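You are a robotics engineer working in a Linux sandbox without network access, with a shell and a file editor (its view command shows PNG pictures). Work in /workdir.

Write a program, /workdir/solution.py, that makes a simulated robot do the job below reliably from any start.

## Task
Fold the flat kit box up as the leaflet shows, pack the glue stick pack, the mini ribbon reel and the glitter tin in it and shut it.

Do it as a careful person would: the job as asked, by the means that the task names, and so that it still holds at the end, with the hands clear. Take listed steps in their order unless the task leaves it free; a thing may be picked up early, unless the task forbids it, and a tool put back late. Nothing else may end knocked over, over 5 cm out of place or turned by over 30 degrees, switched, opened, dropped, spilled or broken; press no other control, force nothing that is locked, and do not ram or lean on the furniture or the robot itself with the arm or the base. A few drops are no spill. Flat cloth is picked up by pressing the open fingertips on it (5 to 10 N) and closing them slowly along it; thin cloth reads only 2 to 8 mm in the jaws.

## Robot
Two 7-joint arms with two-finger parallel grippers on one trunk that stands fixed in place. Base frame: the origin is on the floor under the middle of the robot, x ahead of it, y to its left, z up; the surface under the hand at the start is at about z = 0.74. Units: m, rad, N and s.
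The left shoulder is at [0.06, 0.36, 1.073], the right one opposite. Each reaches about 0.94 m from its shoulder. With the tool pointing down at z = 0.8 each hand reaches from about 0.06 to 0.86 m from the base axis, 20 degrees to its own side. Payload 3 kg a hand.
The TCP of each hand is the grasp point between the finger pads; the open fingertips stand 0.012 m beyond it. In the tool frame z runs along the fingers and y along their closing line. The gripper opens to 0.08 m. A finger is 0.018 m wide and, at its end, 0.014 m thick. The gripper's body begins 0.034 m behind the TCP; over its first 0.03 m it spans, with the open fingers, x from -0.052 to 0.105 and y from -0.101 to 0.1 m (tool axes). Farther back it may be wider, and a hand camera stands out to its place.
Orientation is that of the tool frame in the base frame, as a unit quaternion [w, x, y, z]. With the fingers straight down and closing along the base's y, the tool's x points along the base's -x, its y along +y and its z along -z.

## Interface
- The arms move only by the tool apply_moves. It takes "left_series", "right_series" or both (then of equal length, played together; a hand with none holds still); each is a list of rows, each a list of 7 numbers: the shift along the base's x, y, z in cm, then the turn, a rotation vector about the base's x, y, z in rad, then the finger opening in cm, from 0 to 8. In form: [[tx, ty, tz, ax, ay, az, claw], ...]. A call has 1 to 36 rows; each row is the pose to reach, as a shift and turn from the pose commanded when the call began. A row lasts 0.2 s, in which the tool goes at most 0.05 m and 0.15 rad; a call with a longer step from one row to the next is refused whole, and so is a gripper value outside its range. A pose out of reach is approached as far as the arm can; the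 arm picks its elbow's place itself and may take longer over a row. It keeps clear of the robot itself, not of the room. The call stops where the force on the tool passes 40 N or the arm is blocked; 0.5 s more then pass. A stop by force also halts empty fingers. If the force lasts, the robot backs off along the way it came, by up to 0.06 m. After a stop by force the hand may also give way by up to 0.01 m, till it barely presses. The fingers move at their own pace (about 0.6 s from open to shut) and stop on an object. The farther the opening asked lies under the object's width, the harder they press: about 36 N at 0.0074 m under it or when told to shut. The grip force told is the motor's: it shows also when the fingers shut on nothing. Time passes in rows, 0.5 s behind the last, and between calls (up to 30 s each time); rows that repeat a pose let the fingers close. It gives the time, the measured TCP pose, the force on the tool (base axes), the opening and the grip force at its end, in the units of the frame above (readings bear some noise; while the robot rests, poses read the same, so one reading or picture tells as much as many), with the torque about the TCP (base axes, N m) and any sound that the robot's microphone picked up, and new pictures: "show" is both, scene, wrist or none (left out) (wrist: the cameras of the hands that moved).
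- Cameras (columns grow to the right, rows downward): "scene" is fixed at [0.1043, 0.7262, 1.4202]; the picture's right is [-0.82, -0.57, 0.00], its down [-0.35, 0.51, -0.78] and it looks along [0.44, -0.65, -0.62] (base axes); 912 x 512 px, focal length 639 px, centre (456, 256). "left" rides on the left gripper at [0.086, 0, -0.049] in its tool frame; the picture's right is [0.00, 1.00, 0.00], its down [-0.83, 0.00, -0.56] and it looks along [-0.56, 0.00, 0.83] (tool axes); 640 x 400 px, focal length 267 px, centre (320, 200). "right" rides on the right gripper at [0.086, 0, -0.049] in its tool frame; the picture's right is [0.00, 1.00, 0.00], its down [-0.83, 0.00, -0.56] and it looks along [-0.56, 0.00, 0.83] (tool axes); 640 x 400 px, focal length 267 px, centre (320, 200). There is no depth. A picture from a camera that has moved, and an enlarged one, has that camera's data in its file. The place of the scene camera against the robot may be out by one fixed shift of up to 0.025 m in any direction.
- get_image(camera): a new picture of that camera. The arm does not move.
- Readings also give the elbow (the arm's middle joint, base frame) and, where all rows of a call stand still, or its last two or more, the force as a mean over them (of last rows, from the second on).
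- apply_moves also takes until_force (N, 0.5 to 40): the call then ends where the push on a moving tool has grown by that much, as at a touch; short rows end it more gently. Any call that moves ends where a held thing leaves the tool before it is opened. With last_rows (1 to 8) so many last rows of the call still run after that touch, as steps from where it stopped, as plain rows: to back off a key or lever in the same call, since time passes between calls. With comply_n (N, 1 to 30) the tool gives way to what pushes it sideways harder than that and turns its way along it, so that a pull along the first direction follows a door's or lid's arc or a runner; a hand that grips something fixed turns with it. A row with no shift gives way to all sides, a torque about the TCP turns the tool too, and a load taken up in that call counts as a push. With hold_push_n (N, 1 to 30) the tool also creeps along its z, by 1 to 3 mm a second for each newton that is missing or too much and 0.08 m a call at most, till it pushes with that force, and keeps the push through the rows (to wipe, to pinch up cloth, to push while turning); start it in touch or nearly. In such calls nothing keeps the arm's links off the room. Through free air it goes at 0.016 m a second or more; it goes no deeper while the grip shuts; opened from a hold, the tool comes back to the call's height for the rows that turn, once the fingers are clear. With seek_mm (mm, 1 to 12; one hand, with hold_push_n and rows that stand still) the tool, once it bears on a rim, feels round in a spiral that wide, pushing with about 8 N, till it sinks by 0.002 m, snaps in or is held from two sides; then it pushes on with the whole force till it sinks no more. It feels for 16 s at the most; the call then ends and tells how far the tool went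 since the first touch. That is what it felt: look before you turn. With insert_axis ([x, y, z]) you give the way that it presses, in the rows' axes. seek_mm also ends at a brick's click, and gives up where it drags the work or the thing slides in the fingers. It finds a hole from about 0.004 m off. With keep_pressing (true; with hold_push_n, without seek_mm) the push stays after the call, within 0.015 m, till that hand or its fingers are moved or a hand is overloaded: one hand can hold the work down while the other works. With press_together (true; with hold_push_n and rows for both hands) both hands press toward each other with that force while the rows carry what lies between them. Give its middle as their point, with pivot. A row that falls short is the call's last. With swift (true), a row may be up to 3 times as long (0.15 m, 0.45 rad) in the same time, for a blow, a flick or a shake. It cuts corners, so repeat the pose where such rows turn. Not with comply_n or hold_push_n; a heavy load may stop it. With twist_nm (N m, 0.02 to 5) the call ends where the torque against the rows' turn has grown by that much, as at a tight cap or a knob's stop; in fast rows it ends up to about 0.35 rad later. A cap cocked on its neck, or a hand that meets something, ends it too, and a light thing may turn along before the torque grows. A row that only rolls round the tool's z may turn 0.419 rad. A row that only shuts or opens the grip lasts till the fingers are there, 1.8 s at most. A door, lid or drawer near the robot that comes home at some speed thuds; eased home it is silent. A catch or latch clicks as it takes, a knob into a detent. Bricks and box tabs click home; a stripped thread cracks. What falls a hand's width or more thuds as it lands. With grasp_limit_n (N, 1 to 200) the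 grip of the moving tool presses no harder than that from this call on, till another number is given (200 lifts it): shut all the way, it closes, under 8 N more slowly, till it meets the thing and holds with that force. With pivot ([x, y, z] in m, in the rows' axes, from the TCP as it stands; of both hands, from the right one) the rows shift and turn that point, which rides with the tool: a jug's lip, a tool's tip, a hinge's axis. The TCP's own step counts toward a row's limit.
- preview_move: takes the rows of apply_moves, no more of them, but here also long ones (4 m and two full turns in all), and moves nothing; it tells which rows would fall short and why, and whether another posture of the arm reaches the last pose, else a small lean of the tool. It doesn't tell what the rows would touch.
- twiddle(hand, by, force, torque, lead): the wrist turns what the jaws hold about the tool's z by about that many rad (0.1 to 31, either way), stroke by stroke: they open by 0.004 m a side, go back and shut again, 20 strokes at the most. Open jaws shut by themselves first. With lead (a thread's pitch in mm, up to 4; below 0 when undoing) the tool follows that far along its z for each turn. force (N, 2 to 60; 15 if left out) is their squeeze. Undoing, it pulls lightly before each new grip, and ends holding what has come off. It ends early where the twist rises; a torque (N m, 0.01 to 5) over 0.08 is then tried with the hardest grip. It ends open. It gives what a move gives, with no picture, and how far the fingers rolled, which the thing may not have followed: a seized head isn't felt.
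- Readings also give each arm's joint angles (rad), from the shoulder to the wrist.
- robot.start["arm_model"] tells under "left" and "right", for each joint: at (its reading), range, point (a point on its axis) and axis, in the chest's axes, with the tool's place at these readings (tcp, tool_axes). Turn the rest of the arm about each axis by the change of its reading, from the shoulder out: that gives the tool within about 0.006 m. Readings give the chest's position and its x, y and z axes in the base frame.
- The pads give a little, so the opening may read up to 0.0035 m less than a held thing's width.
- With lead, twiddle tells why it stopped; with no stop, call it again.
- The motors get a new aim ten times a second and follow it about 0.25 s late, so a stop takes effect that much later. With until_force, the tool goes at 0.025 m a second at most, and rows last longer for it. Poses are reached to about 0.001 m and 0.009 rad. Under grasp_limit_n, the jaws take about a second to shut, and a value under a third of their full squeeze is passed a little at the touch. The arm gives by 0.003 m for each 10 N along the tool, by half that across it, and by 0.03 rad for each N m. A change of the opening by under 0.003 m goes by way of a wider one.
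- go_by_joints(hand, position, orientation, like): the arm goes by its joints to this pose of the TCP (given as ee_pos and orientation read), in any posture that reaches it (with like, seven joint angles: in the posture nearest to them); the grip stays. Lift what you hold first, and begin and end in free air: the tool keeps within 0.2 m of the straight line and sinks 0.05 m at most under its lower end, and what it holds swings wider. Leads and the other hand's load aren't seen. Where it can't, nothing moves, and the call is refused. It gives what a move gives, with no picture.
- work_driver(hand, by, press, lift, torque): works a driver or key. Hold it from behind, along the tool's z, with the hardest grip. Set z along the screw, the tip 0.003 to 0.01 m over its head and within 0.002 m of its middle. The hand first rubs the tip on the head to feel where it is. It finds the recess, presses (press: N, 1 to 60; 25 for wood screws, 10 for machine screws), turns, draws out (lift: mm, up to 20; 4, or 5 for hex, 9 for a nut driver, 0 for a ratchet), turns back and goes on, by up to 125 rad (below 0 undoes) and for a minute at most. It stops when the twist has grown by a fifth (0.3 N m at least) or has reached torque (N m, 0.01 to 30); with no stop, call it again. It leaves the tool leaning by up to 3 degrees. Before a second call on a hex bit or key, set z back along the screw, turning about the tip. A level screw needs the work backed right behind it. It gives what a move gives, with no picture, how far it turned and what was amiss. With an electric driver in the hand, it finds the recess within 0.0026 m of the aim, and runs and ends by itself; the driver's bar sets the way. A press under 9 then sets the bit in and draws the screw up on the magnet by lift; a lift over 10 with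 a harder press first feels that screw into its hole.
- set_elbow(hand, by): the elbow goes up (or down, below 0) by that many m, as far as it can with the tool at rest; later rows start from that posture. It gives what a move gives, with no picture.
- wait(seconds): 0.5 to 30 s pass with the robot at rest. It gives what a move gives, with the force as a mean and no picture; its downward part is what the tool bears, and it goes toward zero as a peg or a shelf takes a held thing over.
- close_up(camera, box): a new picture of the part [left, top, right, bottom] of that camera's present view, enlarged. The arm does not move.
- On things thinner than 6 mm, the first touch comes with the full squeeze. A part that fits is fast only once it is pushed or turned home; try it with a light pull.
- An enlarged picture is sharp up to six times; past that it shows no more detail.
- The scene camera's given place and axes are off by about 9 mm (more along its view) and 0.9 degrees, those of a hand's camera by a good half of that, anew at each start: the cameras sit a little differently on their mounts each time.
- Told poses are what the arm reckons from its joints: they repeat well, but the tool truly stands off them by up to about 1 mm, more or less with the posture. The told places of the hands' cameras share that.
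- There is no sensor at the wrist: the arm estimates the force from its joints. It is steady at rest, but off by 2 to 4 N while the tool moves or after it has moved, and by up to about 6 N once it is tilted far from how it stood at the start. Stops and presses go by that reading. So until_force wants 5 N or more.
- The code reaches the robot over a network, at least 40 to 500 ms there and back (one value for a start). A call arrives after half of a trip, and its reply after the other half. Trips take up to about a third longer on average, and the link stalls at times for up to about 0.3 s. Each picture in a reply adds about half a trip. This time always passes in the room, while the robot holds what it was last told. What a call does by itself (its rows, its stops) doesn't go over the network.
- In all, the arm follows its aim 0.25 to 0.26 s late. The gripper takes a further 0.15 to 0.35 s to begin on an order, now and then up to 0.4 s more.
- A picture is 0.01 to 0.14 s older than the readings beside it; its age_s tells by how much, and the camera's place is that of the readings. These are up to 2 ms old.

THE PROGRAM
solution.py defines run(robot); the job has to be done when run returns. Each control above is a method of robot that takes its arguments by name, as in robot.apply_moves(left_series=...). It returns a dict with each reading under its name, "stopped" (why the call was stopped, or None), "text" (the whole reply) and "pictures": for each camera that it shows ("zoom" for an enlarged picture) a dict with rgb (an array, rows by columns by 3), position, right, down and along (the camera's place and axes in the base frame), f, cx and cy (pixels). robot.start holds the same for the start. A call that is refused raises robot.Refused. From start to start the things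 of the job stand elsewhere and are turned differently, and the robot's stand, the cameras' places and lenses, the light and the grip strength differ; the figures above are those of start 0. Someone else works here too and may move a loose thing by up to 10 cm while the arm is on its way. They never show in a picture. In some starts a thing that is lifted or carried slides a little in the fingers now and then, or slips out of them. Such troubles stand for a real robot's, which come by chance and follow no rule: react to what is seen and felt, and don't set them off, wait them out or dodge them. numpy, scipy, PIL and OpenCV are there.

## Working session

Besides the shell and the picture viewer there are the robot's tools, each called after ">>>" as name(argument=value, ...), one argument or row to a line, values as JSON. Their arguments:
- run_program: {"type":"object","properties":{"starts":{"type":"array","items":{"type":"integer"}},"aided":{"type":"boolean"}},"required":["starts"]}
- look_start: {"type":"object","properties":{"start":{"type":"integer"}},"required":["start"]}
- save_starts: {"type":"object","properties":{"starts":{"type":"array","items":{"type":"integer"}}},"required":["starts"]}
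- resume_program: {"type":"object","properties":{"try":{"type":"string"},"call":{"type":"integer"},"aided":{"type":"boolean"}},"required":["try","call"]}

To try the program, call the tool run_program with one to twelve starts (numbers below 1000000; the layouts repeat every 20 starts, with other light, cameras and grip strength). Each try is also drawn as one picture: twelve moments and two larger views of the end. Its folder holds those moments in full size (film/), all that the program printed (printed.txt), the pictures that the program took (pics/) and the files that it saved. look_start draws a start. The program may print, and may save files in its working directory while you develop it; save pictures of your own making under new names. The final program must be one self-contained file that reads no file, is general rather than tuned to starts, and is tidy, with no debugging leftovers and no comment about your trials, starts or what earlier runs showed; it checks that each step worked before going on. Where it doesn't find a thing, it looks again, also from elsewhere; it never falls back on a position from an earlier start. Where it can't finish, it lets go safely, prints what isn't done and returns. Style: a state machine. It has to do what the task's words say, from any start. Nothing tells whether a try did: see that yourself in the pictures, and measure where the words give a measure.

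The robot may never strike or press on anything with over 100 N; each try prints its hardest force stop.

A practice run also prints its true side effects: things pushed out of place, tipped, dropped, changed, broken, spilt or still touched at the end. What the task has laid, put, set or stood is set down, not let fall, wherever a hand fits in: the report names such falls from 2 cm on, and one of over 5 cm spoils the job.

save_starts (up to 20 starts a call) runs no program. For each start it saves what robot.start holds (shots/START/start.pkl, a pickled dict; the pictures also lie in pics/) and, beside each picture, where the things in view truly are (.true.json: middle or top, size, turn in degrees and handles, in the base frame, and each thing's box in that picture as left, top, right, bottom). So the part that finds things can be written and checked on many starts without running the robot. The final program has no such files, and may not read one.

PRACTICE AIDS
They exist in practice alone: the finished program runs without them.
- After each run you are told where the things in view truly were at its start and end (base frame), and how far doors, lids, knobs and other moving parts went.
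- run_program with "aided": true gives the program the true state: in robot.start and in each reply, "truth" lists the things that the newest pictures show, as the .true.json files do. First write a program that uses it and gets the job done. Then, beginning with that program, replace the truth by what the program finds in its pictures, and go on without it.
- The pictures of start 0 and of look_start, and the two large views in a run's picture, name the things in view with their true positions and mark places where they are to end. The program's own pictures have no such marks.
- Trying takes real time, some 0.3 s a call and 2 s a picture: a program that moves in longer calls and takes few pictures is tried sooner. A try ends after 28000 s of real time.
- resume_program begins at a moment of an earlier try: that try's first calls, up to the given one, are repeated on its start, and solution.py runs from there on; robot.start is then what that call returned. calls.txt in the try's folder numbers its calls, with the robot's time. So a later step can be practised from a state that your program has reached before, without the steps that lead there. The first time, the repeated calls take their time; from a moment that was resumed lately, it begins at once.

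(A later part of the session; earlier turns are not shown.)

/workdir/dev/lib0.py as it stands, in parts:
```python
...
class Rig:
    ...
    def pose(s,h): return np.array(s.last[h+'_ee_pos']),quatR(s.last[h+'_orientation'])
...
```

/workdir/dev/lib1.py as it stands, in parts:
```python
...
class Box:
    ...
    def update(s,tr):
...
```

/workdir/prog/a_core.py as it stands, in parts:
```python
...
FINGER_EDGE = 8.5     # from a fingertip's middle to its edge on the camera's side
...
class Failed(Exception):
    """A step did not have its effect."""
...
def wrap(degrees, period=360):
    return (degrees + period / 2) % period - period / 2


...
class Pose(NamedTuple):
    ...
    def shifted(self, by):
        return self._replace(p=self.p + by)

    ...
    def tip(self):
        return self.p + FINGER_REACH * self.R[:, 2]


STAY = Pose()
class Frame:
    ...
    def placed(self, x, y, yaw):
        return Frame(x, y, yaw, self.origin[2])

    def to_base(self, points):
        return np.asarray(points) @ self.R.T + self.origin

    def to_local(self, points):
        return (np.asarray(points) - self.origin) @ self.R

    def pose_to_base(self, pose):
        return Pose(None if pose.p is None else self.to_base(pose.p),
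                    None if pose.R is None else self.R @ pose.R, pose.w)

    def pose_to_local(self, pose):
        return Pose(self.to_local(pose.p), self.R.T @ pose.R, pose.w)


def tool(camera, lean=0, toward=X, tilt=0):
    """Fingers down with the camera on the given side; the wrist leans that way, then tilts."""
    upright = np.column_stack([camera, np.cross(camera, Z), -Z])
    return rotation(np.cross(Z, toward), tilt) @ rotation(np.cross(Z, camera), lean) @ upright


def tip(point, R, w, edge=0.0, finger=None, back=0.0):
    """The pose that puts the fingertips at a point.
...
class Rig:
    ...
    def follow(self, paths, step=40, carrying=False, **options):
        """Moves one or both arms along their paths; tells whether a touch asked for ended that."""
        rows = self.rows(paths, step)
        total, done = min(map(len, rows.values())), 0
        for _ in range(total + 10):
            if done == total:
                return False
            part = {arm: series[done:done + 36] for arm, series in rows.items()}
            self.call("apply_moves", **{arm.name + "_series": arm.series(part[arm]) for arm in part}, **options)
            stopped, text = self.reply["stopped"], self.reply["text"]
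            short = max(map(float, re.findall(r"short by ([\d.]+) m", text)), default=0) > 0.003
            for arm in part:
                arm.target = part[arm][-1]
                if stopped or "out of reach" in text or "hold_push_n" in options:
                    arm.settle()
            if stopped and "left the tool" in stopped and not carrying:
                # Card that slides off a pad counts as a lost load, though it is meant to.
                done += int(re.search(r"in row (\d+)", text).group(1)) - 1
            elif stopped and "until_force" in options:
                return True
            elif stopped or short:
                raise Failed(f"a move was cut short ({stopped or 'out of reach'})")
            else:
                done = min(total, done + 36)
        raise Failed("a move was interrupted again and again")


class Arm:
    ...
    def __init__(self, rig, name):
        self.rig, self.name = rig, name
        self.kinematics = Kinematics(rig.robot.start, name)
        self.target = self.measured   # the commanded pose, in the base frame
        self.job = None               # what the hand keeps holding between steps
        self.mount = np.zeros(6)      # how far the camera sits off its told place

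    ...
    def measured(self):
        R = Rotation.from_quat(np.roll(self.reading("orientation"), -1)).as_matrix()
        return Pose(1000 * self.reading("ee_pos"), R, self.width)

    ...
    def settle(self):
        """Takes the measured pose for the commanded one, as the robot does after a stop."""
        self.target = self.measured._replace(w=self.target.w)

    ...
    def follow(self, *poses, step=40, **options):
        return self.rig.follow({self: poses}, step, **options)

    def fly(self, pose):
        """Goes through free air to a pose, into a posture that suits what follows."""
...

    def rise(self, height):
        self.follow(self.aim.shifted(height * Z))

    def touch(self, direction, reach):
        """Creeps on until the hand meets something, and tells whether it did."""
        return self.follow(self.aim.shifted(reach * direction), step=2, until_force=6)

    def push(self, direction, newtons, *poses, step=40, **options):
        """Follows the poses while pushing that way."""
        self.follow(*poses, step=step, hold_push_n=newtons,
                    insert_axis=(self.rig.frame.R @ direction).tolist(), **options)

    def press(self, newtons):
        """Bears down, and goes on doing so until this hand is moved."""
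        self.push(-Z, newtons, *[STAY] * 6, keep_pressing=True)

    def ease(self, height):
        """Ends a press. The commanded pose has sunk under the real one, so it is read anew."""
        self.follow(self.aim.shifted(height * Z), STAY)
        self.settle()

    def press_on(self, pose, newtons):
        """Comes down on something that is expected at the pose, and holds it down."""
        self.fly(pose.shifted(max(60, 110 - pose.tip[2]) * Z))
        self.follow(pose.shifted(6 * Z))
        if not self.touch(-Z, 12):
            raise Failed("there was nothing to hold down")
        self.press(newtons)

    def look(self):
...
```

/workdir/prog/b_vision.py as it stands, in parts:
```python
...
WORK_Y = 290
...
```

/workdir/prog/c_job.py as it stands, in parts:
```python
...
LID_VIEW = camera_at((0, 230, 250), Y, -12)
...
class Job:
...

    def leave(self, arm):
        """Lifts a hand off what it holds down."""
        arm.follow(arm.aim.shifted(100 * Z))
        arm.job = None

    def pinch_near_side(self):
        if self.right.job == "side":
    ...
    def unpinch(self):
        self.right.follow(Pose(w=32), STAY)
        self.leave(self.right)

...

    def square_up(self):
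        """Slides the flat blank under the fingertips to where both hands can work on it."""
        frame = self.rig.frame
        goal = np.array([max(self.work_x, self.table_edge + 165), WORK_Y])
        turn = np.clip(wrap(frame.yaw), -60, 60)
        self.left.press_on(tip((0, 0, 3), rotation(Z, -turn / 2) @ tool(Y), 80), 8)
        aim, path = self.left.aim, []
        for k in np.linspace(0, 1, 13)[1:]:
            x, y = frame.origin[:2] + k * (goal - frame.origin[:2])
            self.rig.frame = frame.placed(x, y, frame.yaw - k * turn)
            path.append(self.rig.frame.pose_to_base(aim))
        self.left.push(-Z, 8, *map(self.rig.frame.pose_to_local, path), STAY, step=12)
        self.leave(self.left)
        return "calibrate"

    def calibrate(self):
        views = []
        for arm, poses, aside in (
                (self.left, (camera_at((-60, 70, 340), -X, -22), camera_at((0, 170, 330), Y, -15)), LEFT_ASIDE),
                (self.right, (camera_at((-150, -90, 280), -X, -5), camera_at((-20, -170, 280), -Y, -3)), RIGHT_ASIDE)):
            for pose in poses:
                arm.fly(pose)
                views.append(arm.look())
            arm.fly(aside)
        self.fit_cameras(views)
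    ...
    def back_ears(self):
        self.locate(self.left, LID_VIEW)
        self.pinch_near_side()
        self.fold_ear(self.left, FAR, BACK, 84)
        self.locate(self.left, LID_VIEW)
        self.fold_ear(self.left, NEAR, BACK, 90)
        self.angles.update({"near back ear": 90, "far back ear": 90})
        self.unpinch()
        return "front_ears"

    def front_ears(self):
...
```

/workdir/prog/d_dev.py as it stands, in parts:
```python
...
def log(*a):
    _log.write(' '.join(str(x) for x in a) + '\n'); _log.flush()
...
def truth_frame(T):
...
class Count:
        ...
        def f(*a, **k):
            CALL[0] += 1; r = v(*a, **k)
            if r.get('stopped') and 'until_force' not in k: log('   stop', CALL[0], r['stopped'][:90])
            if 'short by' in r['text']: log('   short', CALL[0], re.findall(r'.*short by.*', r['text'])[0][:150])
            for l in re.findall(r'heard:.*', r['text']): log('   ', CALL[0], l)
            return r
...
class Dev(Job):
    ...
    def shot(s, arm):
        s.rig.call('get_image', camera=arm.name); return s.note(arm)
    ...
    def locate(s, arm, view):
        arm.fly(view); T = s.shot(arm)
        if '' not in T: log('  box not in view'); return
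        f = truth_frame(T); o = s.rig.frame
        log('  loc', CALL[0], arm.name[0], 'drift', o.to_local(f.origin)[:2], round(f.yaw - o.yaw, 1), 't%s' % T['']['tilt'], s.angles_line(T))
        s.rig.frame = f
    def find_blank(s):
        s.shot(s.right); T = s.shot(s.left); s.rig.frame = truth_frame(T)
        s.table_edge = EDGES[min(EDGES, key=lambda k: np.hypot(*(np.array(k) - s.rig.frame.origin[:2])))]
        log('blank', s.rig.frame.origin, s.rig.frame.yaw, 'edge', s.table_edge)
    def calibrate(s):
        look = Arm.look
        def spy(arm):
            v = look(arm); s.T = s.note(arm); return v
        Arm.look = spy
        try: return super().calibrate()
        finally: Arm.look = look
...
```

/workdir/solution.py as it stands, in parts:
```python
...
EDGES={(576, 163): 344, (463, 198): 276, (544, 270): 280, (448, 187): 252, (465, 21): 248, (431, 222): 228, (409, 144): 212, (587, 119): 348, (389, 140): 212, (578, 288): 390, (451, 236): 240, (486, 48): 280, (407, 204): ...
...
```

View /workdir/runs/065_start1/film.png

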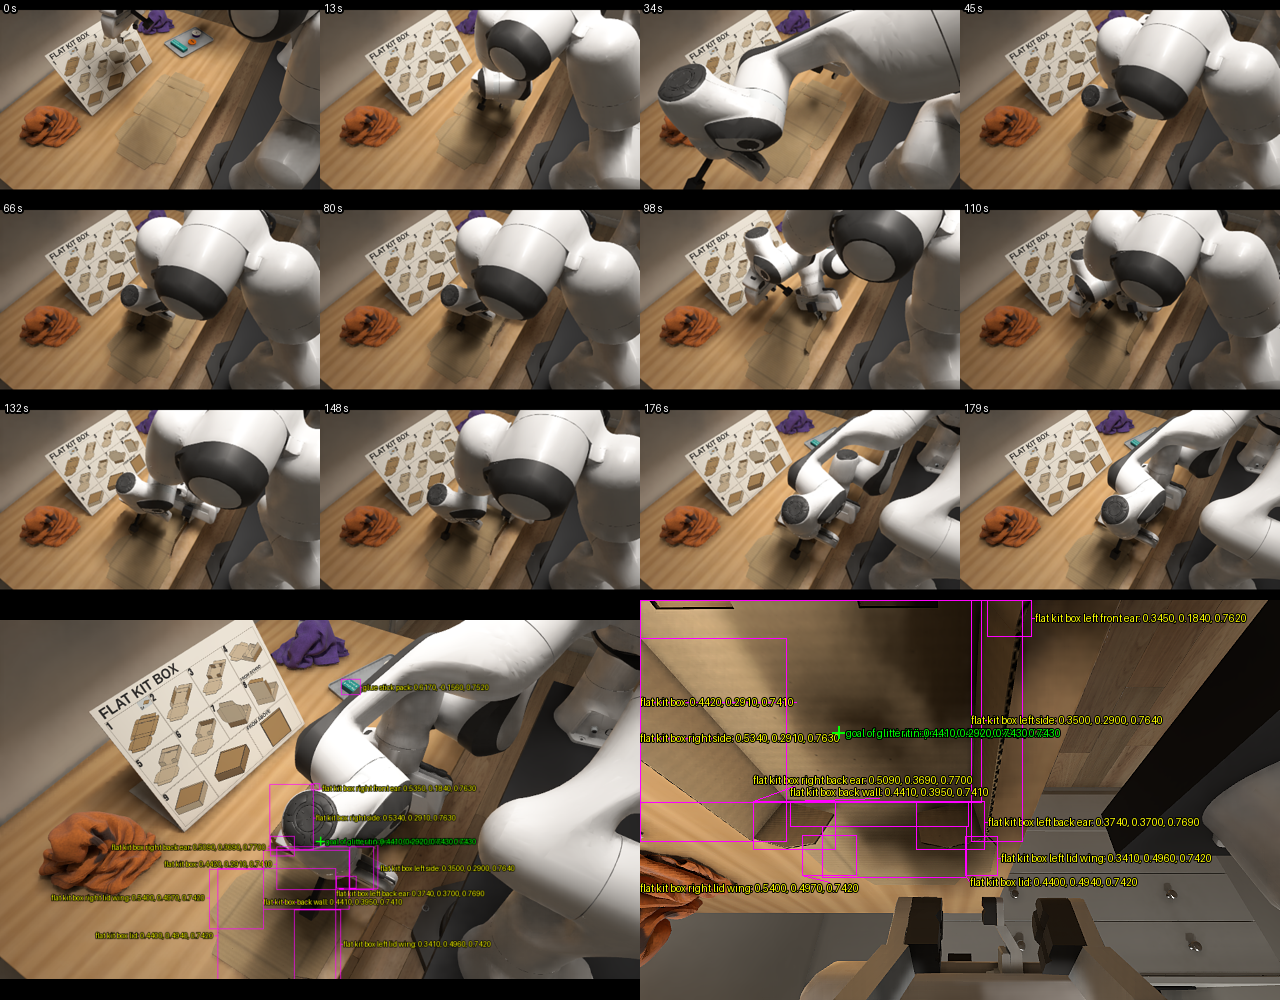

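```bash
cd /workdir; python3 - <<'EOF'
s=open('prog/c_job.py').read()
s=s.replace('''        self.angles.update({"near back ear": 90, "far back ear": 90})
        self.unpinch()
''','''        self.angles.update({"near back ear": 90, "far back ear": 90})
        self.locate(self.left, LID_VIEW)
        self.unpinch()
''')
open('prog/c_job.py','w').write(s)
s=open('prog/mk').read()
s=s.replace("    if res: s+=","    import os\n    if os.environ.get('X'): s+=open(d+os.environ['X']).read()\n    if res: s+=")
open('prog/mk','w').write(s)
EOF
cat > prog/x1.py <<'EOF'
def square_up(s):
    sg=1
    for F,step,w,lean,turn in ((8,12,80,0,0),(16,12,80,0,0),(25,12,80,0,0),(16,5,80,0,0),(16,12,80,0,20),(16,12,80,20,-20)):
        frame=s.rig.frame
        s.left.follow(tip((0,0,12),tool(Y,lean),w,FINGER_EDGE*(lean>0))) if sg!=1 or F!=8 else s.left.fly(tip((0,0,110),tool(Y),w))
        s.left.follow(tip((0,0,8),tool(Y,lean),w,FINGER_EDGE*(lean>0)));s.left.touch(-Z,12); s.left.push(-Z,F,*[STAY]*6)
        log(' pressed',s.left.aim.tip,s.left.force)
        aim,path=s.left.aim,[]
        for k in np.linspace(0,1,7)[1:]:
            s.rig.frame=frame.placed(frame.origin[0],frame.origin[1]+sg*70*k,frame.yaw+k*turn); path.append(s.rig.frame.pose_to_base(aim))
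        s.left.push(-Z,F,*map(s.rig.frame.pose_to_local,path),STAY,step=step)
        log(' moved',s.left.aim.tip,s.left.force)
        s.left.rise(30); T=s.shot(s.left); f=truth_frame(T); log('F',F,step,w,lean,turn,'slip',s.rig.frame.to_local(f.origin),round(f.yaw-s.rig.frame.yaw,1)); s.rig.frame=f; sg=-sg
    return 'done'
Dev.square_up=square_up
EOF
X=x1.py prog/mk
```

```text
(no output)
```

>>> run_program(
  starts=[1,15],
  aided=true,
)

```text
start 1: the program ran to its end; ended at 14 s after 10 calls; force stops 1, the hardest at 40 N; side effects: kit box is still touched; picture: runs/066_start1/film.png
truly, at the start (base frame, m): flat kit box middle [0.463, 0.198, 0.741], turned -1.0 degrees; glue stick pack middle [0.617, -0.156, 0.752], turned 163.0 degrees; flat kit box inside top [0.463, 0.2, 0.743], turned -1.0 degrees; mini ribbon reel middle [0.581, -0.303, 0.753], turned 174.0 degrees; glitter tin middle [0.567, -0.217, 0.753], turned 149.0 degrees; box leaflet middle [0.797, 0.219, 0.873], turned -96.0 degrees; order tray middle [0.59, -0.226, 0.746], turned 159.0 degrees; flat kit box right side middle [0.572, 0.197, 0.741], turned to 0.0 degrees (shut 90.0, open 0.0); flat kit box right back ear middle [0.572, 0.301, 0.741], turned to 0.0 degrees (shut 90.0, open 0.0); flat kit box right front ear middle [0.57, 0.091, 0.741], turned to -0.0 degrees (shut 90.0, open 0.0); flat kit box back wall middle [0.464, 0.303, 0.741], turned to -0.0 degrees (shut 90.0, open 0.0); flat kit box front wall middle [0.461, 0.094, 0.741], turned to -0.0 degrees (shut 90.0, open 0.0); flat kit box right lid wing middle [0.564, 0.404, 0.741], turned to 0.0 degrees (shut 90.0, open 0.0); flat kit box wall top middle [0.461, 0.068, 0.741], turned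 to -0.0 degrees (shut 90.0, open 0.0); flat kit box inner wall middle [0.461, 0.043, 0.741], turned to -0.0 degrees (shut 90.0, open 0.0); purple t-shirt middle [0.832, -0.255, 0.776], its own corners (two of the hem, then the upper outer ends) [[0.832, -0.175, 0.742], [0.843, -0.248, 0.742], [0.74, -0.302, 0.741], [0.915, -0.2, 0.741]], the middle of its top edge [0.819, -0.337, 0.745], 19% lying open
truly, at the end (base frame, m): flat kit box middle [0.463, 0.211, 0.741], turned -1.0 degrees; glue stick pack middle [0.617, -0.156, 0.752], turned 163.0 degrees; flat kit box inside top [0.463, 0.213, 0.743], turned -1.0 degrees; mini ribbon reel middle [0.581, -0.303, 0.753], turned 174.0 degrees; glitter tin middle [0.567, -0.217, 0.753], turned 149.0 degrees; flat kit box back wall middle [0.465, 0.315, 0.742], turned to 0.0 degrees (shut 90.0, open 0.0); flat kit box left side middle [0.354, 0.213, 0.742], turned to 0.1 degrees (shut 90.0, open 0.0); flat kit box right side middle [0.572, 0.209, 0.742], turned to 0.1 degrees (shut 90.0, open 0.0); flat kit box front wall middle [0.462, 0.107, 0.742], turned to 0.6 degrees (shut 90.0, open 0.0); flat kit box left back ear middle [0.356, 0.316, 0.742], turned to 0.1 degrees (shut 90.0, open 0.0); flat kit box wall top middle [0.461, 0.081, 0.742], turned to -0.0 degrees (shut 90.0, open 0.0); flat kit box right back ear middle [0.574, 0.313, 0.742], turned to 0.1 degrees (shut 90.0, open 0.0); flat kit box left front ear middle [0.353, 0.106, 0.742], turned to 0.0 degrees (shut 90.0, open 0.0); flat kit box right front ear middle [0.571, 0.103, 0.742], turned to 0.0 degrees (shut 90.0, open 0.0); flat kit box inner wall middle [0.461, 0.055, 0.742], turned to -0.0 degrees (shut 90.0, open 0.0); flat kit box lid middle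 [0.466, 0.414, 0.742], turned to -0.0 degrees (shut 90.0, open 0.0)
truly, parts that move: flat kit box right side turns from 90 (shut) to 0 (open) degrees: 0 at the start, 0 to 0.1 on the way, 0.1 at the end; flat kit box right back ear turns from 90 (shut) to 0 (open) degrees: 0 at the start, 0 to 0.1 on the way, 0.1 at the end; flat kit box right front ear turns from 90 (shut) to 0 (open) degrees: -0 at the start, -0 to -0 on the way, 0 at the end; flat kit box back wall turns from 90 (shut) to 0 (open) degrees: -0 at the start, -0 to -0 on the way, 0 at the end; flat kit box front wall turns from 90 (shut) to 0 (open) degrees: -0 at the start, -0 to 0.6 on the way, 0.6 at the end; flat kit box right lid wing turns from 90 (shut) to 0 (open) degrees: 0 at the start, 0 to 0 on the way, 0 at the end; flat kit box wall top turns from 90 (shut) to 0 (open) degrees: -0 at the start, -0 to -0 on the way, -0 at the end; flat kit box inner wall turns from 90 (shut) to 0 (open) degrees: -0 at the start, -0 to -0 on the way, -0 at the end

start 15: the program ran to its end; ended at 23 s after 17 calls; force stops 1, the hardest at 40 N; side effects: kit box is still touched; picture: runs/066_start15/film.png
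truly, at the start (base frame, m): flat kit box middle [0.462, 0.21, 0.741], turned -3.0 degrees; glue stick pack middle [0.524, -0.074, 0.752], turned 123.0 degrees; flat kit box inside top [0.462, 0.212, 0.743], turned -3.0 degrees; mini ribbon reel middle [0.403, -0.165, 0.753], turned 134.0 degrees; glitter tin middle [0.446, -0.089, 0.753], turned 109.0 degrees; flat kit box back wall middle [0.467, 0.314, 0.741], turned to -0.0 degrees (shut 90.0, open 0.0); flat kit box right side middle [0.571, 0.205, 0.741], turned to 0.0 degrees (shut 90.0, open 0.0); flat kit box right back ear middle [0.576, 0.308, 0.741], turned to 0.0 degrees (shut 90.0, open 0.0); flat kit box front wall middle [0.457, 0.106, 0.741], turned to -0.0 degrees (shut 90.0, open 0.0); flat kit box left side middle [0.353, 0.216, 0.741], turned to 0.0 degrees (shut 90.0, open 0.0); flat kit box wall top middle [0.455, 0.08, 0.741], turned to -0.0 degrees (shut 90.0, open 0.0); flat kit box left back ear middle [0.358, 0.319, 0.741], turned to 0.0 degrees (shut 90.0, open 0.0); flat kit box right front ear middle [0.565, 0.098, 0.741], turned to -0.0 degrees (shut 90.0, open 0.0); purple t-shirt middle [0.832, -0.255, 0.776], its own corners (two of the hem, then the upper outer ends) [[0.833, -0.175, 0.742], [0.843, -0.247, 0.742], [0.74, -0.302, 0.741], [0.915, -0.2, 0.741]], the middle of its top edge [0.819, -0.337, 0.745], 19% lying open; flat kit box inner wall middle [0.454, 0.055, 0.741], turned to -0.0 degrees (shut 90.0, open 0.0); flat kit box left front ear middle [0.348, 0.109, 0.741], turned to -0.0 degrees (shut 90.0, open 0.0)
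truly, at the end (base frame, m): flat kit box middle [0.465, 0.255, 0.741], turned -3.0 degrees; glue stick pack middle [0.524, -0.074, 0.752], turned 123.0 degrees; flat kit box inside top [0.465, 0.257, 0.743], turned -3.0 degrees; mini ribbon reel middle [0.403, -0.165, 0.753], turned 134.0 degrees; glitter tin middle [0.446, -0.089, 0.753], turned 109.0 degrees; flat kit box back wall middle [0.471, 0.359, 0.742], turned to 0.0 degrees (shut 90.0, open 0.0); flat kit box front wall middle [0.459, 0.151, 0.742], turned to 0.1 degrees (shut 90.0, open 0.0); flat kit box left side middle [0.356, 0.261, 0.742], turned to 0.3 degrees (shut 90.0, open 0.0); flat kit box right side middle [0.574, 0.249, 0.742], turned to 0.3 degrees (shut 90.0, open 0.0); flat kit box wall top middle [0.457, 0.125, 0.742], turned to -0.0 degrees (shut 90.0, open 0.0); flat kit box left back ear middle [0.362, 0.364, 0.742], turned to 0.3 degrees (shut 90.0, open 0.0); flat kit box right back ear middle [0.58, 0.352, 0.742], turned to 0.2 degrees (shut 90.0, open 0.0); flat kit box left front ear middle [0.35, 0.154, 0.742], turned to 0.0 degrees (shut 90.0, open 0.0); flat kit box right front ear middle [0.568, 0.142, 0.742], turned to 0.3 degrees (shut 90.0, open 0.0); flat kit box inner wall middle [0.456, 0.099, 0.742], turned to -0.0 degrees (shut 90.0, open 0.0); flat kit box lid middle [0.476, 0.458, 0.742], turned to -0.0 degrees (shut 90.0, open 0.0)
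truly, parts that move: flat kit box back wall turns from 90 (shut) to 0 (open) degrees: -0 at the start, -0 to 0.1 on the way, 0 at the end; flat kit box right side turns from 90 (shut) to 0 (open) degrees: 0 at the start, 0 to 0.3 on the way, 0.3 at the end; flat kit box right back ear turns from 90 (shut) to 0 (open) degrees: 0 at the start, 0 to 0.2 on the way, 0.2 at the end; flat kit box front wall turns from 90 (shut) to 0 (open) degrees: -0 at the start, -0 to 0.1 on the way, 0.1 at the end; flat kit box left side turns from 90 (shut) to 0 (open) degrees: 0 at the start, 0 to 0.3 on the way, 0.3 at the end; flat kit box wall top turns from 90 (shut) to 0 (open) degrees: -0 at the start, -0 to -0 on the way, -0 at the end; flat kit box left back ear turns from 90 (shut) to 0 (open) degrees: 0 at the start, 0 to 0.3 on the way, 0.3 at the end; flat kit box right front ear turns from 90 (shut) to 0 (open) degrees: -0 at the start, -0 to 0.3 on the way, 0.3 at the end
```

```bash
cd /workdir; dev/L 2; stat -c '%y %n' runs/06[67]*/{v003.pkl,film.png}
```

```text
=== /workdir/runs/066_start1/

survey 0 t=0
blank [462.5 198.4 740. ] -0.5086097092816881 edge 276
square_up 4 t=4 | pressed [-0.2 0.2 3.1] [-0.1 -0.6 6.4] | stop 9 stopped in row 4 (left hand): the force on the tool passed its limit at 40 N (the readings
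FAILED 9 Failed('a move was cut short (stopped in row 4 (left hand): the force on the tool passed its limit at 40 N (the readings are from after the stop); the commanded pose is now the measured one)'
END 
=== /workdir/runs/066_start15/

survey 0 t=0
blank [461.7 210.2 740. ] -2.850207315981606 edge 260
square_up 4 t=4 | pressed [-0.3 0.1 3.1] [-0.3 3.2 8.1] | moved [0.8 -1.3 3.2] [3.1 -2.8 6.1]
F 8 12 80 0 0 slip [3.1 -22.5 0. ] -0.4 | pressed [-1.2 1.3 3. ] [-3.9 2.3 16.6] | stop 16 stopped in row 2 (left hand): the force on the tool passed its limit at 40 N (the readings
FAILED 16 Failed('a move was cut short (stopped in row 2 (left hand): the force on the tool passed its limit at 40 N (the readings are from after the stop); the commanded pose is now the measured one)
END 
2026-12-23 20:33:39.855834388 +0000 runs/066_start1/v003.pkl
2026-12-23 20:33:40.356993937 +0000 runs/066_start15/v003.pkl
1970-01-01 00:00:00.000000000 +0000 runs/066_start1/film.png
1970-01-01 00:00:00.000000000 +0000 runs/066_start15/film.png
```

```bash
cd /workdir; cat > prog/x1.py <<'EOF'
def square_up(s):
    a=s.left; a.fly(tip((0,0,110),tool(Y),80)); sg=1
    for depth,step,lean,d in ((1,3,0,Y),(2,3,0,Y),(1,10,0,Y),(1,10,0,X),(2,10,0,X),(2,5,25,Y),(2,5,25,Y)):
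        frame=s.rig.frame; R=tool(Y,lean); e=FINGER_EDGE*(lean>0)
        a.follow(tip((0,0,8),R,80,e)); f0=a.force; a.follow(tip((0,0,3-depth),R,80,e),STAY)
        log('depth',depth,step,lean,sg*d,'f0',f0,a.force)
        try:
            for k in (2,5,20,50):
                a.follow(tip((0,0,3-depth)+sg*k*d,R,80,e),step=step); log(' ',a.force,(a.measured.p-a.target.p))
        except Failed as x: log(' stop',k)
        s.rig.frame=frame.placed(*frame.to_base(sg*k*d)[:2],frame.yaw)
        a.rise(30); T=s.shot(a); f=truth_frame(T); log('  slip',s.rig.frame.to_local(f.origin),round(f.yaw-s.rig.frame.yaw,1)); s.rig.frame=f; sg=-sg
    return 'done'
Dev.square_up=square_up
EOF
X=x1.py prog/mk
```

```text
(no output)
```

>>> run_program(
  starts=[15],
  aided=true,
)

```text
start 15: the program ran to its end; ended at 11 s after 8 calls; force stops 1, the hardest at 40 N; side effects: kit box is still touched; picture: runs/067_start15/film.png
truly, at the start (base frame, m): flat kit box middle [0.462, 0.21, 0.741], turned -3.0 degrees; glue stick pack middle [0.524, -0.074, 0.752], turned 123.0 degrees; flat kit box inside top [0.462, 0.212, 0.743], turned -3.0 degrees; mini ribbon reel middle [0.403, -0.165, 0.753], turned 134.0 degrees; glitter tin middle [0.446, -0.089, 0.753], turned 109.0 degrees; flat kit box back wall middle [0.467, 0.314, 0.741], turned to -0.0 degrees (shut 90.0, open 0.0); flat kit box right side middle [0.571, 0.205, 0.741], turned to 0.0 degrees (shut 90.0, open 0.0); flat kit box right back ear middle [0.576, 0.308, 0.741], turned to 0.0 degrees (shut 90.0, open 0.0); flat kit box front wall middle [0.457, 0.106, 0.741], turned to -0.0 degrees (shut 90.0, open 0.0); flat kit box left side middle [0.353, 0.216, 0.741], turned to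 0.0 degrees (shut 90.0, open 0.0); flat kit box wall top middle [0.455, 0.08, 0.741], turned to -0.0 degrees (shut 90.0, open 0.0); flat kit box left back ear middle [0.358, 0.319, 0.741], turned to 0.0 degrees (shut 90.0, open 0.0); flat kit box right front ear middle [0.565, 0.098, 0.741], turned to -0.0 degrees (shut 90.0, open 0.0); purple t-shirt middle [0.832, -0.255, 0.776], its own corners (two of the hem, then the upper outer ends) [[0.833, -0.175, 0.742], [0.843, -0.247, 0.742], [0.74, -0.302, 0.741], [0.915, -0.2, 0.741]], the middle of its top edge [0.819, -0.337, 0.745], 19% lying open; flat kit box inner wall middle [0.454, 0.055, 0.741], turned to -0.0 degrees (shut 90.0, open 0.0); flat kit box left front ear middle [0.348, 0.109, 0.741], turned to -0.0 degrees (shut 90.0, open 0.0)
truly, at the end (base frame, m): flat kit box middle [0.462, 0.21, 0.741], turned -3.0 degrees; glue stick pack middle [0.524, -0.074, 0.752], turned 123.0 degrees; flat kit box inside top [0.462, 0.212, 0.743], turned -3.0 degrees; mini ribbon reel middle [0.403, -0.165, 0.753], turned 134.0 degrees; glitter tin middle [0.446, -0.089, 0.753], turned 109.0 degrees; flat kit box back wall middle [0.467, 0.314, 0.741], turned to -0.0 degrees (shut 90.0, open 0.0); flat kit box front wall middle [0.456, 0.106, 0.742], turned to 0.0 degrees (shut 90.0, open 0.0); flat kit box left side middle [0.353, 0.216, 0.742], turned to 0.1 degrees (shut 90.0, open 0.0); flat kit box right side middle [0.571, 0.205, 0.742], turned to 0.0 degrees (shut 90.0, open 0.0); flat kit box wall top middle [0.455, 0.08, 0.742], turned to -0.0 degrees (shut 90.0, open 0.0); flat kit box left back ear middle [0.358, 0.319, 0.742], turned to 0.1 degrees (shut 90.0, open 0.0); flat kit box right back ear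 middle [0.576, 0.308, 0.742], turned to 0.0 degrees (shut 90.0, open 0.0); flat kit box left front ear middle [0.347, 0.109, 0.742], turned to 0.0 degrees (shut 90.0, open 0.0); flat kit box right front ear middle [0.565, 0.098, 0.742], turned to -0.0 degrees (shut 90.0, open 0.0); flat kit box inner wall middle [0.454, 0.055, 0.742], turned to -0.0 degrees (shut 90.0, open 0.0); flat kit box lid middle [0.472, 0.413, 0.741], turned to 0.0 degrees (shut 90.0, open 0.0)
truly, parts that move: flat kit box back wall turns from 90 (shut) to 0 (open) degrees: -0 at the start, -0 to -0 on the way, -0 at the end; flat kit box right side turns from 90 (shut) to 0 (open) degrees: 0 at the start, 0 to 0 on the way, 0 at the end; flat kit box right back ear turns from 90 (shut) to 0 (open) degrees: 0 at the start, 0 to 0 on the way, 0 at the end; flat kit box front wall turns from 90 (shut) to 0 (open) degrees: -0 at the start, -0 to -0 on the way, 0 at the end; flat kit box left side turns from 90 (shut) to 0 (open) degrees: 0 at the start, 0 to 0.1 on the way, 0.1 at the end; flat kit box wall top turns from 90 (shut) to 0 (open) degrees: -0 at the start, -0 to -0 on the way, -0 at the end; flat kit box left back ear turns from 90 (shut) to 0 (open) degrees: 0 at the start, 0 to 0.1 on the way, 0.1 at the end; flat kit box right front ear turns from 90 (shut) to 0 (open) degrees: -0 at the start, -0 to -0 on the way, -0 at the end
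```

```bash
cd /workdir; dev/L 1
```

```text
=== /workdir/runs/067_start15/

survey 0 t=0
blank [461.7 210.2 740. ] -2.850207315981606 edge 260
square_up 4 t=4 | stop 7 stopped in row 2 (left hand): the force on the tool passed its limit at 40 N (the readings
FAILED 7 Failed('a move was cut short (stopped in row 2 (left hand): the force on the tool passed its limit at 40 N (the readings are from after the stop); the commanded pose is now the measured one)'
END 
```

```bash
cd /workdir; cat > prog/x1.py <<'EOF'
def square_up(s):
    a=s.left; a.fly(tip((0,0,110),tool(Y),80)); sg=1
    for F,step,lean,d,turn in ((8,4,0,Y,0),(14,4,0,Y,0),(8,4,25,Y,0),(5,7,0,Y,0),(8,4,0,X,15),(8,7,25,X,-15),(8,7,0,Y,0),(14,7,25,Y,0)):
        frame=s.rig.frame; R=tool(Y,lean); e=FINGER_EDGE*(lean>0)
        a.follow(tip((0,0,7),R,80,e)); a.touch(-Z,10); a.push(-Z,F,*[STAY]*4)
        log('F',F,step,lean,sg*d,turn,a.force)
        aim,path=a.aim,[]
        n=int(50/step)
        for k in np.linspace(0,1,n+1)[1:]:
            s.rig.frame=frame.placed(*frame.to_base(sg*k*50*d)[:2],frame.yaw+k*turn); path.append(s.rig.frame.pose_to_base(aim))
        try: a.push(-Z,F,*map(s.rig.frame.pose_to_local,path),STAY)
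        except Failed as x: pass
        log(' ',a.aim.tip,a.force)
        a.rise(30); T=s.shot(a); f=truth_frame(T); log('  slip',s.rig.frame.to_local(f.origin),round(f.yaw-s.rig.frame.yaw,1)); s.rig.frame=f; sg=-sg
    return 'done'
Dev.square_up=square_up
EOF
X=x1.py prog/mk
```

```text
(no output)
```

>>> run_program(
  starts=[15],
  aided=true,
)

```text
start 15: the program ran to its end; ended at 18 s after 13 calls; force stops 1, the hardest at 40 N; side effects: none; picture: runs/068_start15/film.png
truly, at the start (base frame, m): flat kit box middle [0.462, 0.21, 0.741], turned -3.0 degrees; glue stick pack middle [0.524, -0.074, 0.752], turned 123.0 degrees; flat kit box inside top [0.462, 0.212, 0.743], turned -3.0 degrees; mini ribbon reel middle [0.403, -0.165, 0.753], turned 134.0 degrees; glitter tin middle [0.446, -0.089, 0.753], turned 109.0 degrees; flat kit box back wall middle [0.467, 0.314, 0.741], turned to -0.0 degrees (shut 90.0, open 0.0); flat kit box right side middle [0.571, 0.205, 0.741], turned to 0.0 degrees (shut 90.0, open 0.0); flat kit box right back ear middle [0.576, 0.308, 0.741], turned to 0.0 degrees (shut 90.0, open 0.0); flat kit box front wall middle [0.457, 0.106, 0.741], turned to -0.0 degrees (shut 90.0, open 0.0); flat kit box left side middle [0.353, 0.216, 0.741], turned to 0.0 degrees (shut 90.0, open 0.0); flat kit box wall top middle [0.455, 0.08, 0.741], turned to -0.0 degrees (shut 90.0, open 0.0); flat kit box left back ear middle [0.358, 0.319, 0.741], turned to 0.0 degrees (shut 90.0, open 0.0); flat kit box right front ear middle [0.565, 0.098, 0.741], turned to -0.0 degrees (shut 90.0, open 0.0); purple t-shirt middle [0.832, -0.255, 0.776], its own corners (two of the hem, then the upper outer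 ends) [[0.833, -0.175, 0.742], [0.843, -0.247, 0.742], [0.74, -0.302, 0.741], [0.915, -0.2, 0.741]], the middle of its top edge [0.819, -0.337, 0.745], 19% lying open; flat kit box inner wall middle [0.454, 0.055, 0.741], turned to -0.0 degrees (shut 90.0, open 0.0); flat kit box left front ear middle [0.348, 0.109, 0.741], turned to -0.0 degrees (shut 90.0, open 0.0)
truly, at the end (base frame, m): flat kit box middle [0.465, 0.248, 0.741], turned -3.0 degrees; glue stick pack middle [0.524, -0.074, 0.752], turned 123.0 degrees; flat kit box inside top [0.465, 0.249, 0.743], turned -3.0 degrees; mini ribbon reel middle [0.403, -0.165, 0.753], turned 134.0 degrees; glitter tin middle [0.446, -0.089, 0.753], turned 109.0 degrees; flat kit box back wall middle [0.471, 0.352, 0.742], turned to 0.0 degrees (shut 90.0, open 0.0); flat kit box front wall middle [0.459, 0.144, 0.742], turned to 0.0 degrees (shut 90.0, open 0.0); flat kit box left side middle [0.356, 0.254, 0.742], turned to 0.1 degrees (shut 90.0, open 0.0); flat kit box right side middle [0.574, 0.242, 0.742], turned to 0.1 degrees (shut 90.0, open 0.0); flat kit box wall top middle [0.458, 0.118, 0.742], turned to -0.0 degrees (shut 90.0, open 0.0); flat kit box left back ear middle [0.362, 0.357, 0.742], turned to 0.1 degrees (shut 90.0, open 0.0); flat kit box right back ear middle [0.579, 0.345, 0.742], turned to 0.1 degrees (shut 90.0, open 0.0); flat kit box left front ear middle [0.35, 0.147, 0.742], turned to 0.0 degrees (shut 90.0, open 0.0); flat kit box right front ear middle [0.568, 0.135, 0.742], turned to 0.0 degrees (shut 90.0, open 0.0); flat kit box inner wall middle [0.456, 0.092, 0.742], turned to -0.0 degrees (shut 90.0, open 0.0); flat kit box lid middle [0.476, 0.451, 0.742], turned to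 -0.0 degrees (shut 90.0, open 0.0)
truly, parts that move: flat kit box back wall turns from 90 (shut) to 0 (open) degrees: -0 at the start, -0 to -0 on the way, 0 at the end; flat kit box right side turns from 90 (shut) to 0 (open) degrees: 0 at the start, 0 to 0.1 on the way, 0.1 at the end; flat kit box right back ear turns from 90 (shut) to 0 (open) degrees: 0 at the start, 0 to 0.1 on the way, 0.1 at the end; flat kit box front wall turns from 90 (shut) to 0 (open) degrees: -0 at the start, -0 to -0 on the way, 0 at the end; flat kit box left side turns from 90 (shut) to 0 (open) degrees: 0 at the start, 0 to 0.1 on the way, 0.1 at the end; flat kit box wall top turns from 90 (shut) to 0 (open) degrees: -0 at the start, -0 to -0 on the way, -0 at the end; flat kit box left back ear turns from 90 (shut) to 0 (open) degrees: 0 at the start, 0 to 0.1 on the way, 0.1 at the end; flat kit box right front ear turns from 90 (shut) to 0 (open) degrees: -0 at the start, -0 to -0 on the way, 0 at the end
```

```bash
cd /workdir; dev/L 1
```

```text
=== /workdir/runs/068_start15/

survey 0 t=0
blank [461.7 210.2 740. ] -2.850207315981606 edge 260
square_up 4 t=4
F 8 4 0 [0. 1. 0.] 0 [-0.3 3.3 8.2] | [-0.1 -0.9 3.2] [0.5 -4.9 7.4] | slip [1.3 -12.3 0. ] -0.3 | stop 12 stopped in row 1 (left hand): the force on the tool passed its limit at 40 N (the readings
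FAILED 12 Failed('a move was cut short (stopped in row 1 (left hand): the force on the tool passed its limit at 40 N (the readings are from after the stop); the commanded pose is now the measured one)
END 
```

```bash
cd /workdir; python3 - <<'EOF'
s=open('prog/a_core.py').read()
s=s.replace('''                if stopped or "out of reach" in text or "hold_push_n" in options:
                    arm.settle()
''','''                if stopped or "out of reach" in text or "hold_push_n" in options:
                    arm.settle()
                arm.sunk |= "hold_push_n" in options
''')
s=s.replace('''        self.job = None               # what the hand keeps holding between steps
''','''        self.sunk = False             # whether a push has taken that pose off the measured one
        self.job = None               # what the hand keeps holding between steps
''')
s=s.replace('''        self.job = None
        if self.rig.reply["stopped"]:''','''        self.job, self.sunk = None, False
        if self.rig.reply["stopped"]:''')
s=s.replace('''    def rise(self, height):
        self.follow(self.aim.shifted(height * Z))
''','''    def rise(self, height):
        """Goes up into free air, where the commanded pose can be read anew after a push."""
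        self.follow(self.aim.shifted(height * Z), STAY)
        if self.sunk:
            self.settle()
        self.job, self.sunk = None, False
''')
s=s.replace('''    def ease(self, height):
        """Ends a press. The commanded pose has sunk under the real one, so it is read anew."""
        self.follow(self.aim.shifted(height * Z), STAY)
        self.settle()

''','''    def ease(self, height):
        """Ends a press, but keeps the grip."""
        job = self.job
        self.rise(height)
        self.job = job

''')
s=s.replace('''    def press_on(self, pose, newtons):
        """Comes down on something that is expected at the pose, and holds it down."""
        self.fly(pose.shifted(max(60, 110 - pose.tip[2]) * Z))
        self.follow(pose.shifted(6 * Z))
        if not self.touch(-Z, 12):
            raise Failed("there was nothing to hold down")
        self.press(newtons)
''','''    def land(self, pose):
        """Comes down on something that is expected at the pose."""
        self.fly(pose.shifted(max(60, 110 - pose.tip[2]) * Z))
        self.follow(pose.shifted(7 * Z))
        if not self.touch(-Z, 14):
            raise Failed("there was nothing under the fingers")

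    def press_on(self, pose, newtons):
        self.land(pose)
        self.press(newtons)
''')
open('prog/a_core.py','w').write(s)
s=open('prog/c_job.py').read()
s=s.replace('''    def leave(self, arm):
        """Lifts a hand off what it holds down."""
        arm.follow(arm.aim.shifted(100 * Z))
        arm.job = None

''','')
import re
s=re.sub(r'self\.leave\(([\w.]+)\)',r'\1.rise(100)',s)
a=s.index('    def square_up'); b=s.index('    def calibrate')
s=s[:a]+'''    def square_up(self):
        """Slides the flat blank under both hands to where they can work on it."""
        frame = self.rig.frame
        way = np.array([max(self.work_x, self.table_edge + 165), WORK_Y]) - frame.origin[:2]
        turn = -wrap(frame.yaw)
        if abs(way[0]) < 12 and abs(way[1]) < 35 and abs(turn) < 6:
            return "calibrate"
        self.left.land(tip((0, 190, 3), tool(Y), 80))
        self.right.land(tip((0, -50, 3), tool(-Y), 80))
        pushing = dict(hold_push_n=8, insert_axis=[0, 0, -1])
        self.rig.follow({self.left: [STAY] * 3, self.right: [STAY] * 3}, **pushing)
        paths = {arm: [frame.pose_to_local(frame.placed(*frame.origin[:2] + k * way, frame.yaw + k * turn)
                                           .pose_to_base(arm.aim)) for k in np.linspace(0.1, 1.1, 11)]
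                 for arm in (self.left, self.right)}
        try:
            self.rig.follow(paths, step=5, **pushing)
        except Failed:
            pass
        self.left.rise(100)
        self.right.rise(100)
        self.rig.frame = frame.placed(*frame.origin[:2] + way, frame.yaw + turn)
        return "survey"

'''+s[b:]
open('prog/c_job.py','w').write(s)
s=open('prog/d_dev.py').read()
s=s.replace("        s.table_edge = EDGES[","        s.table_edge = s.table_edge or EDGES[")
open('prog/d_dev.py','w').write(s)
EOF
prog/mk - near_side
```

```text
(no output)
```

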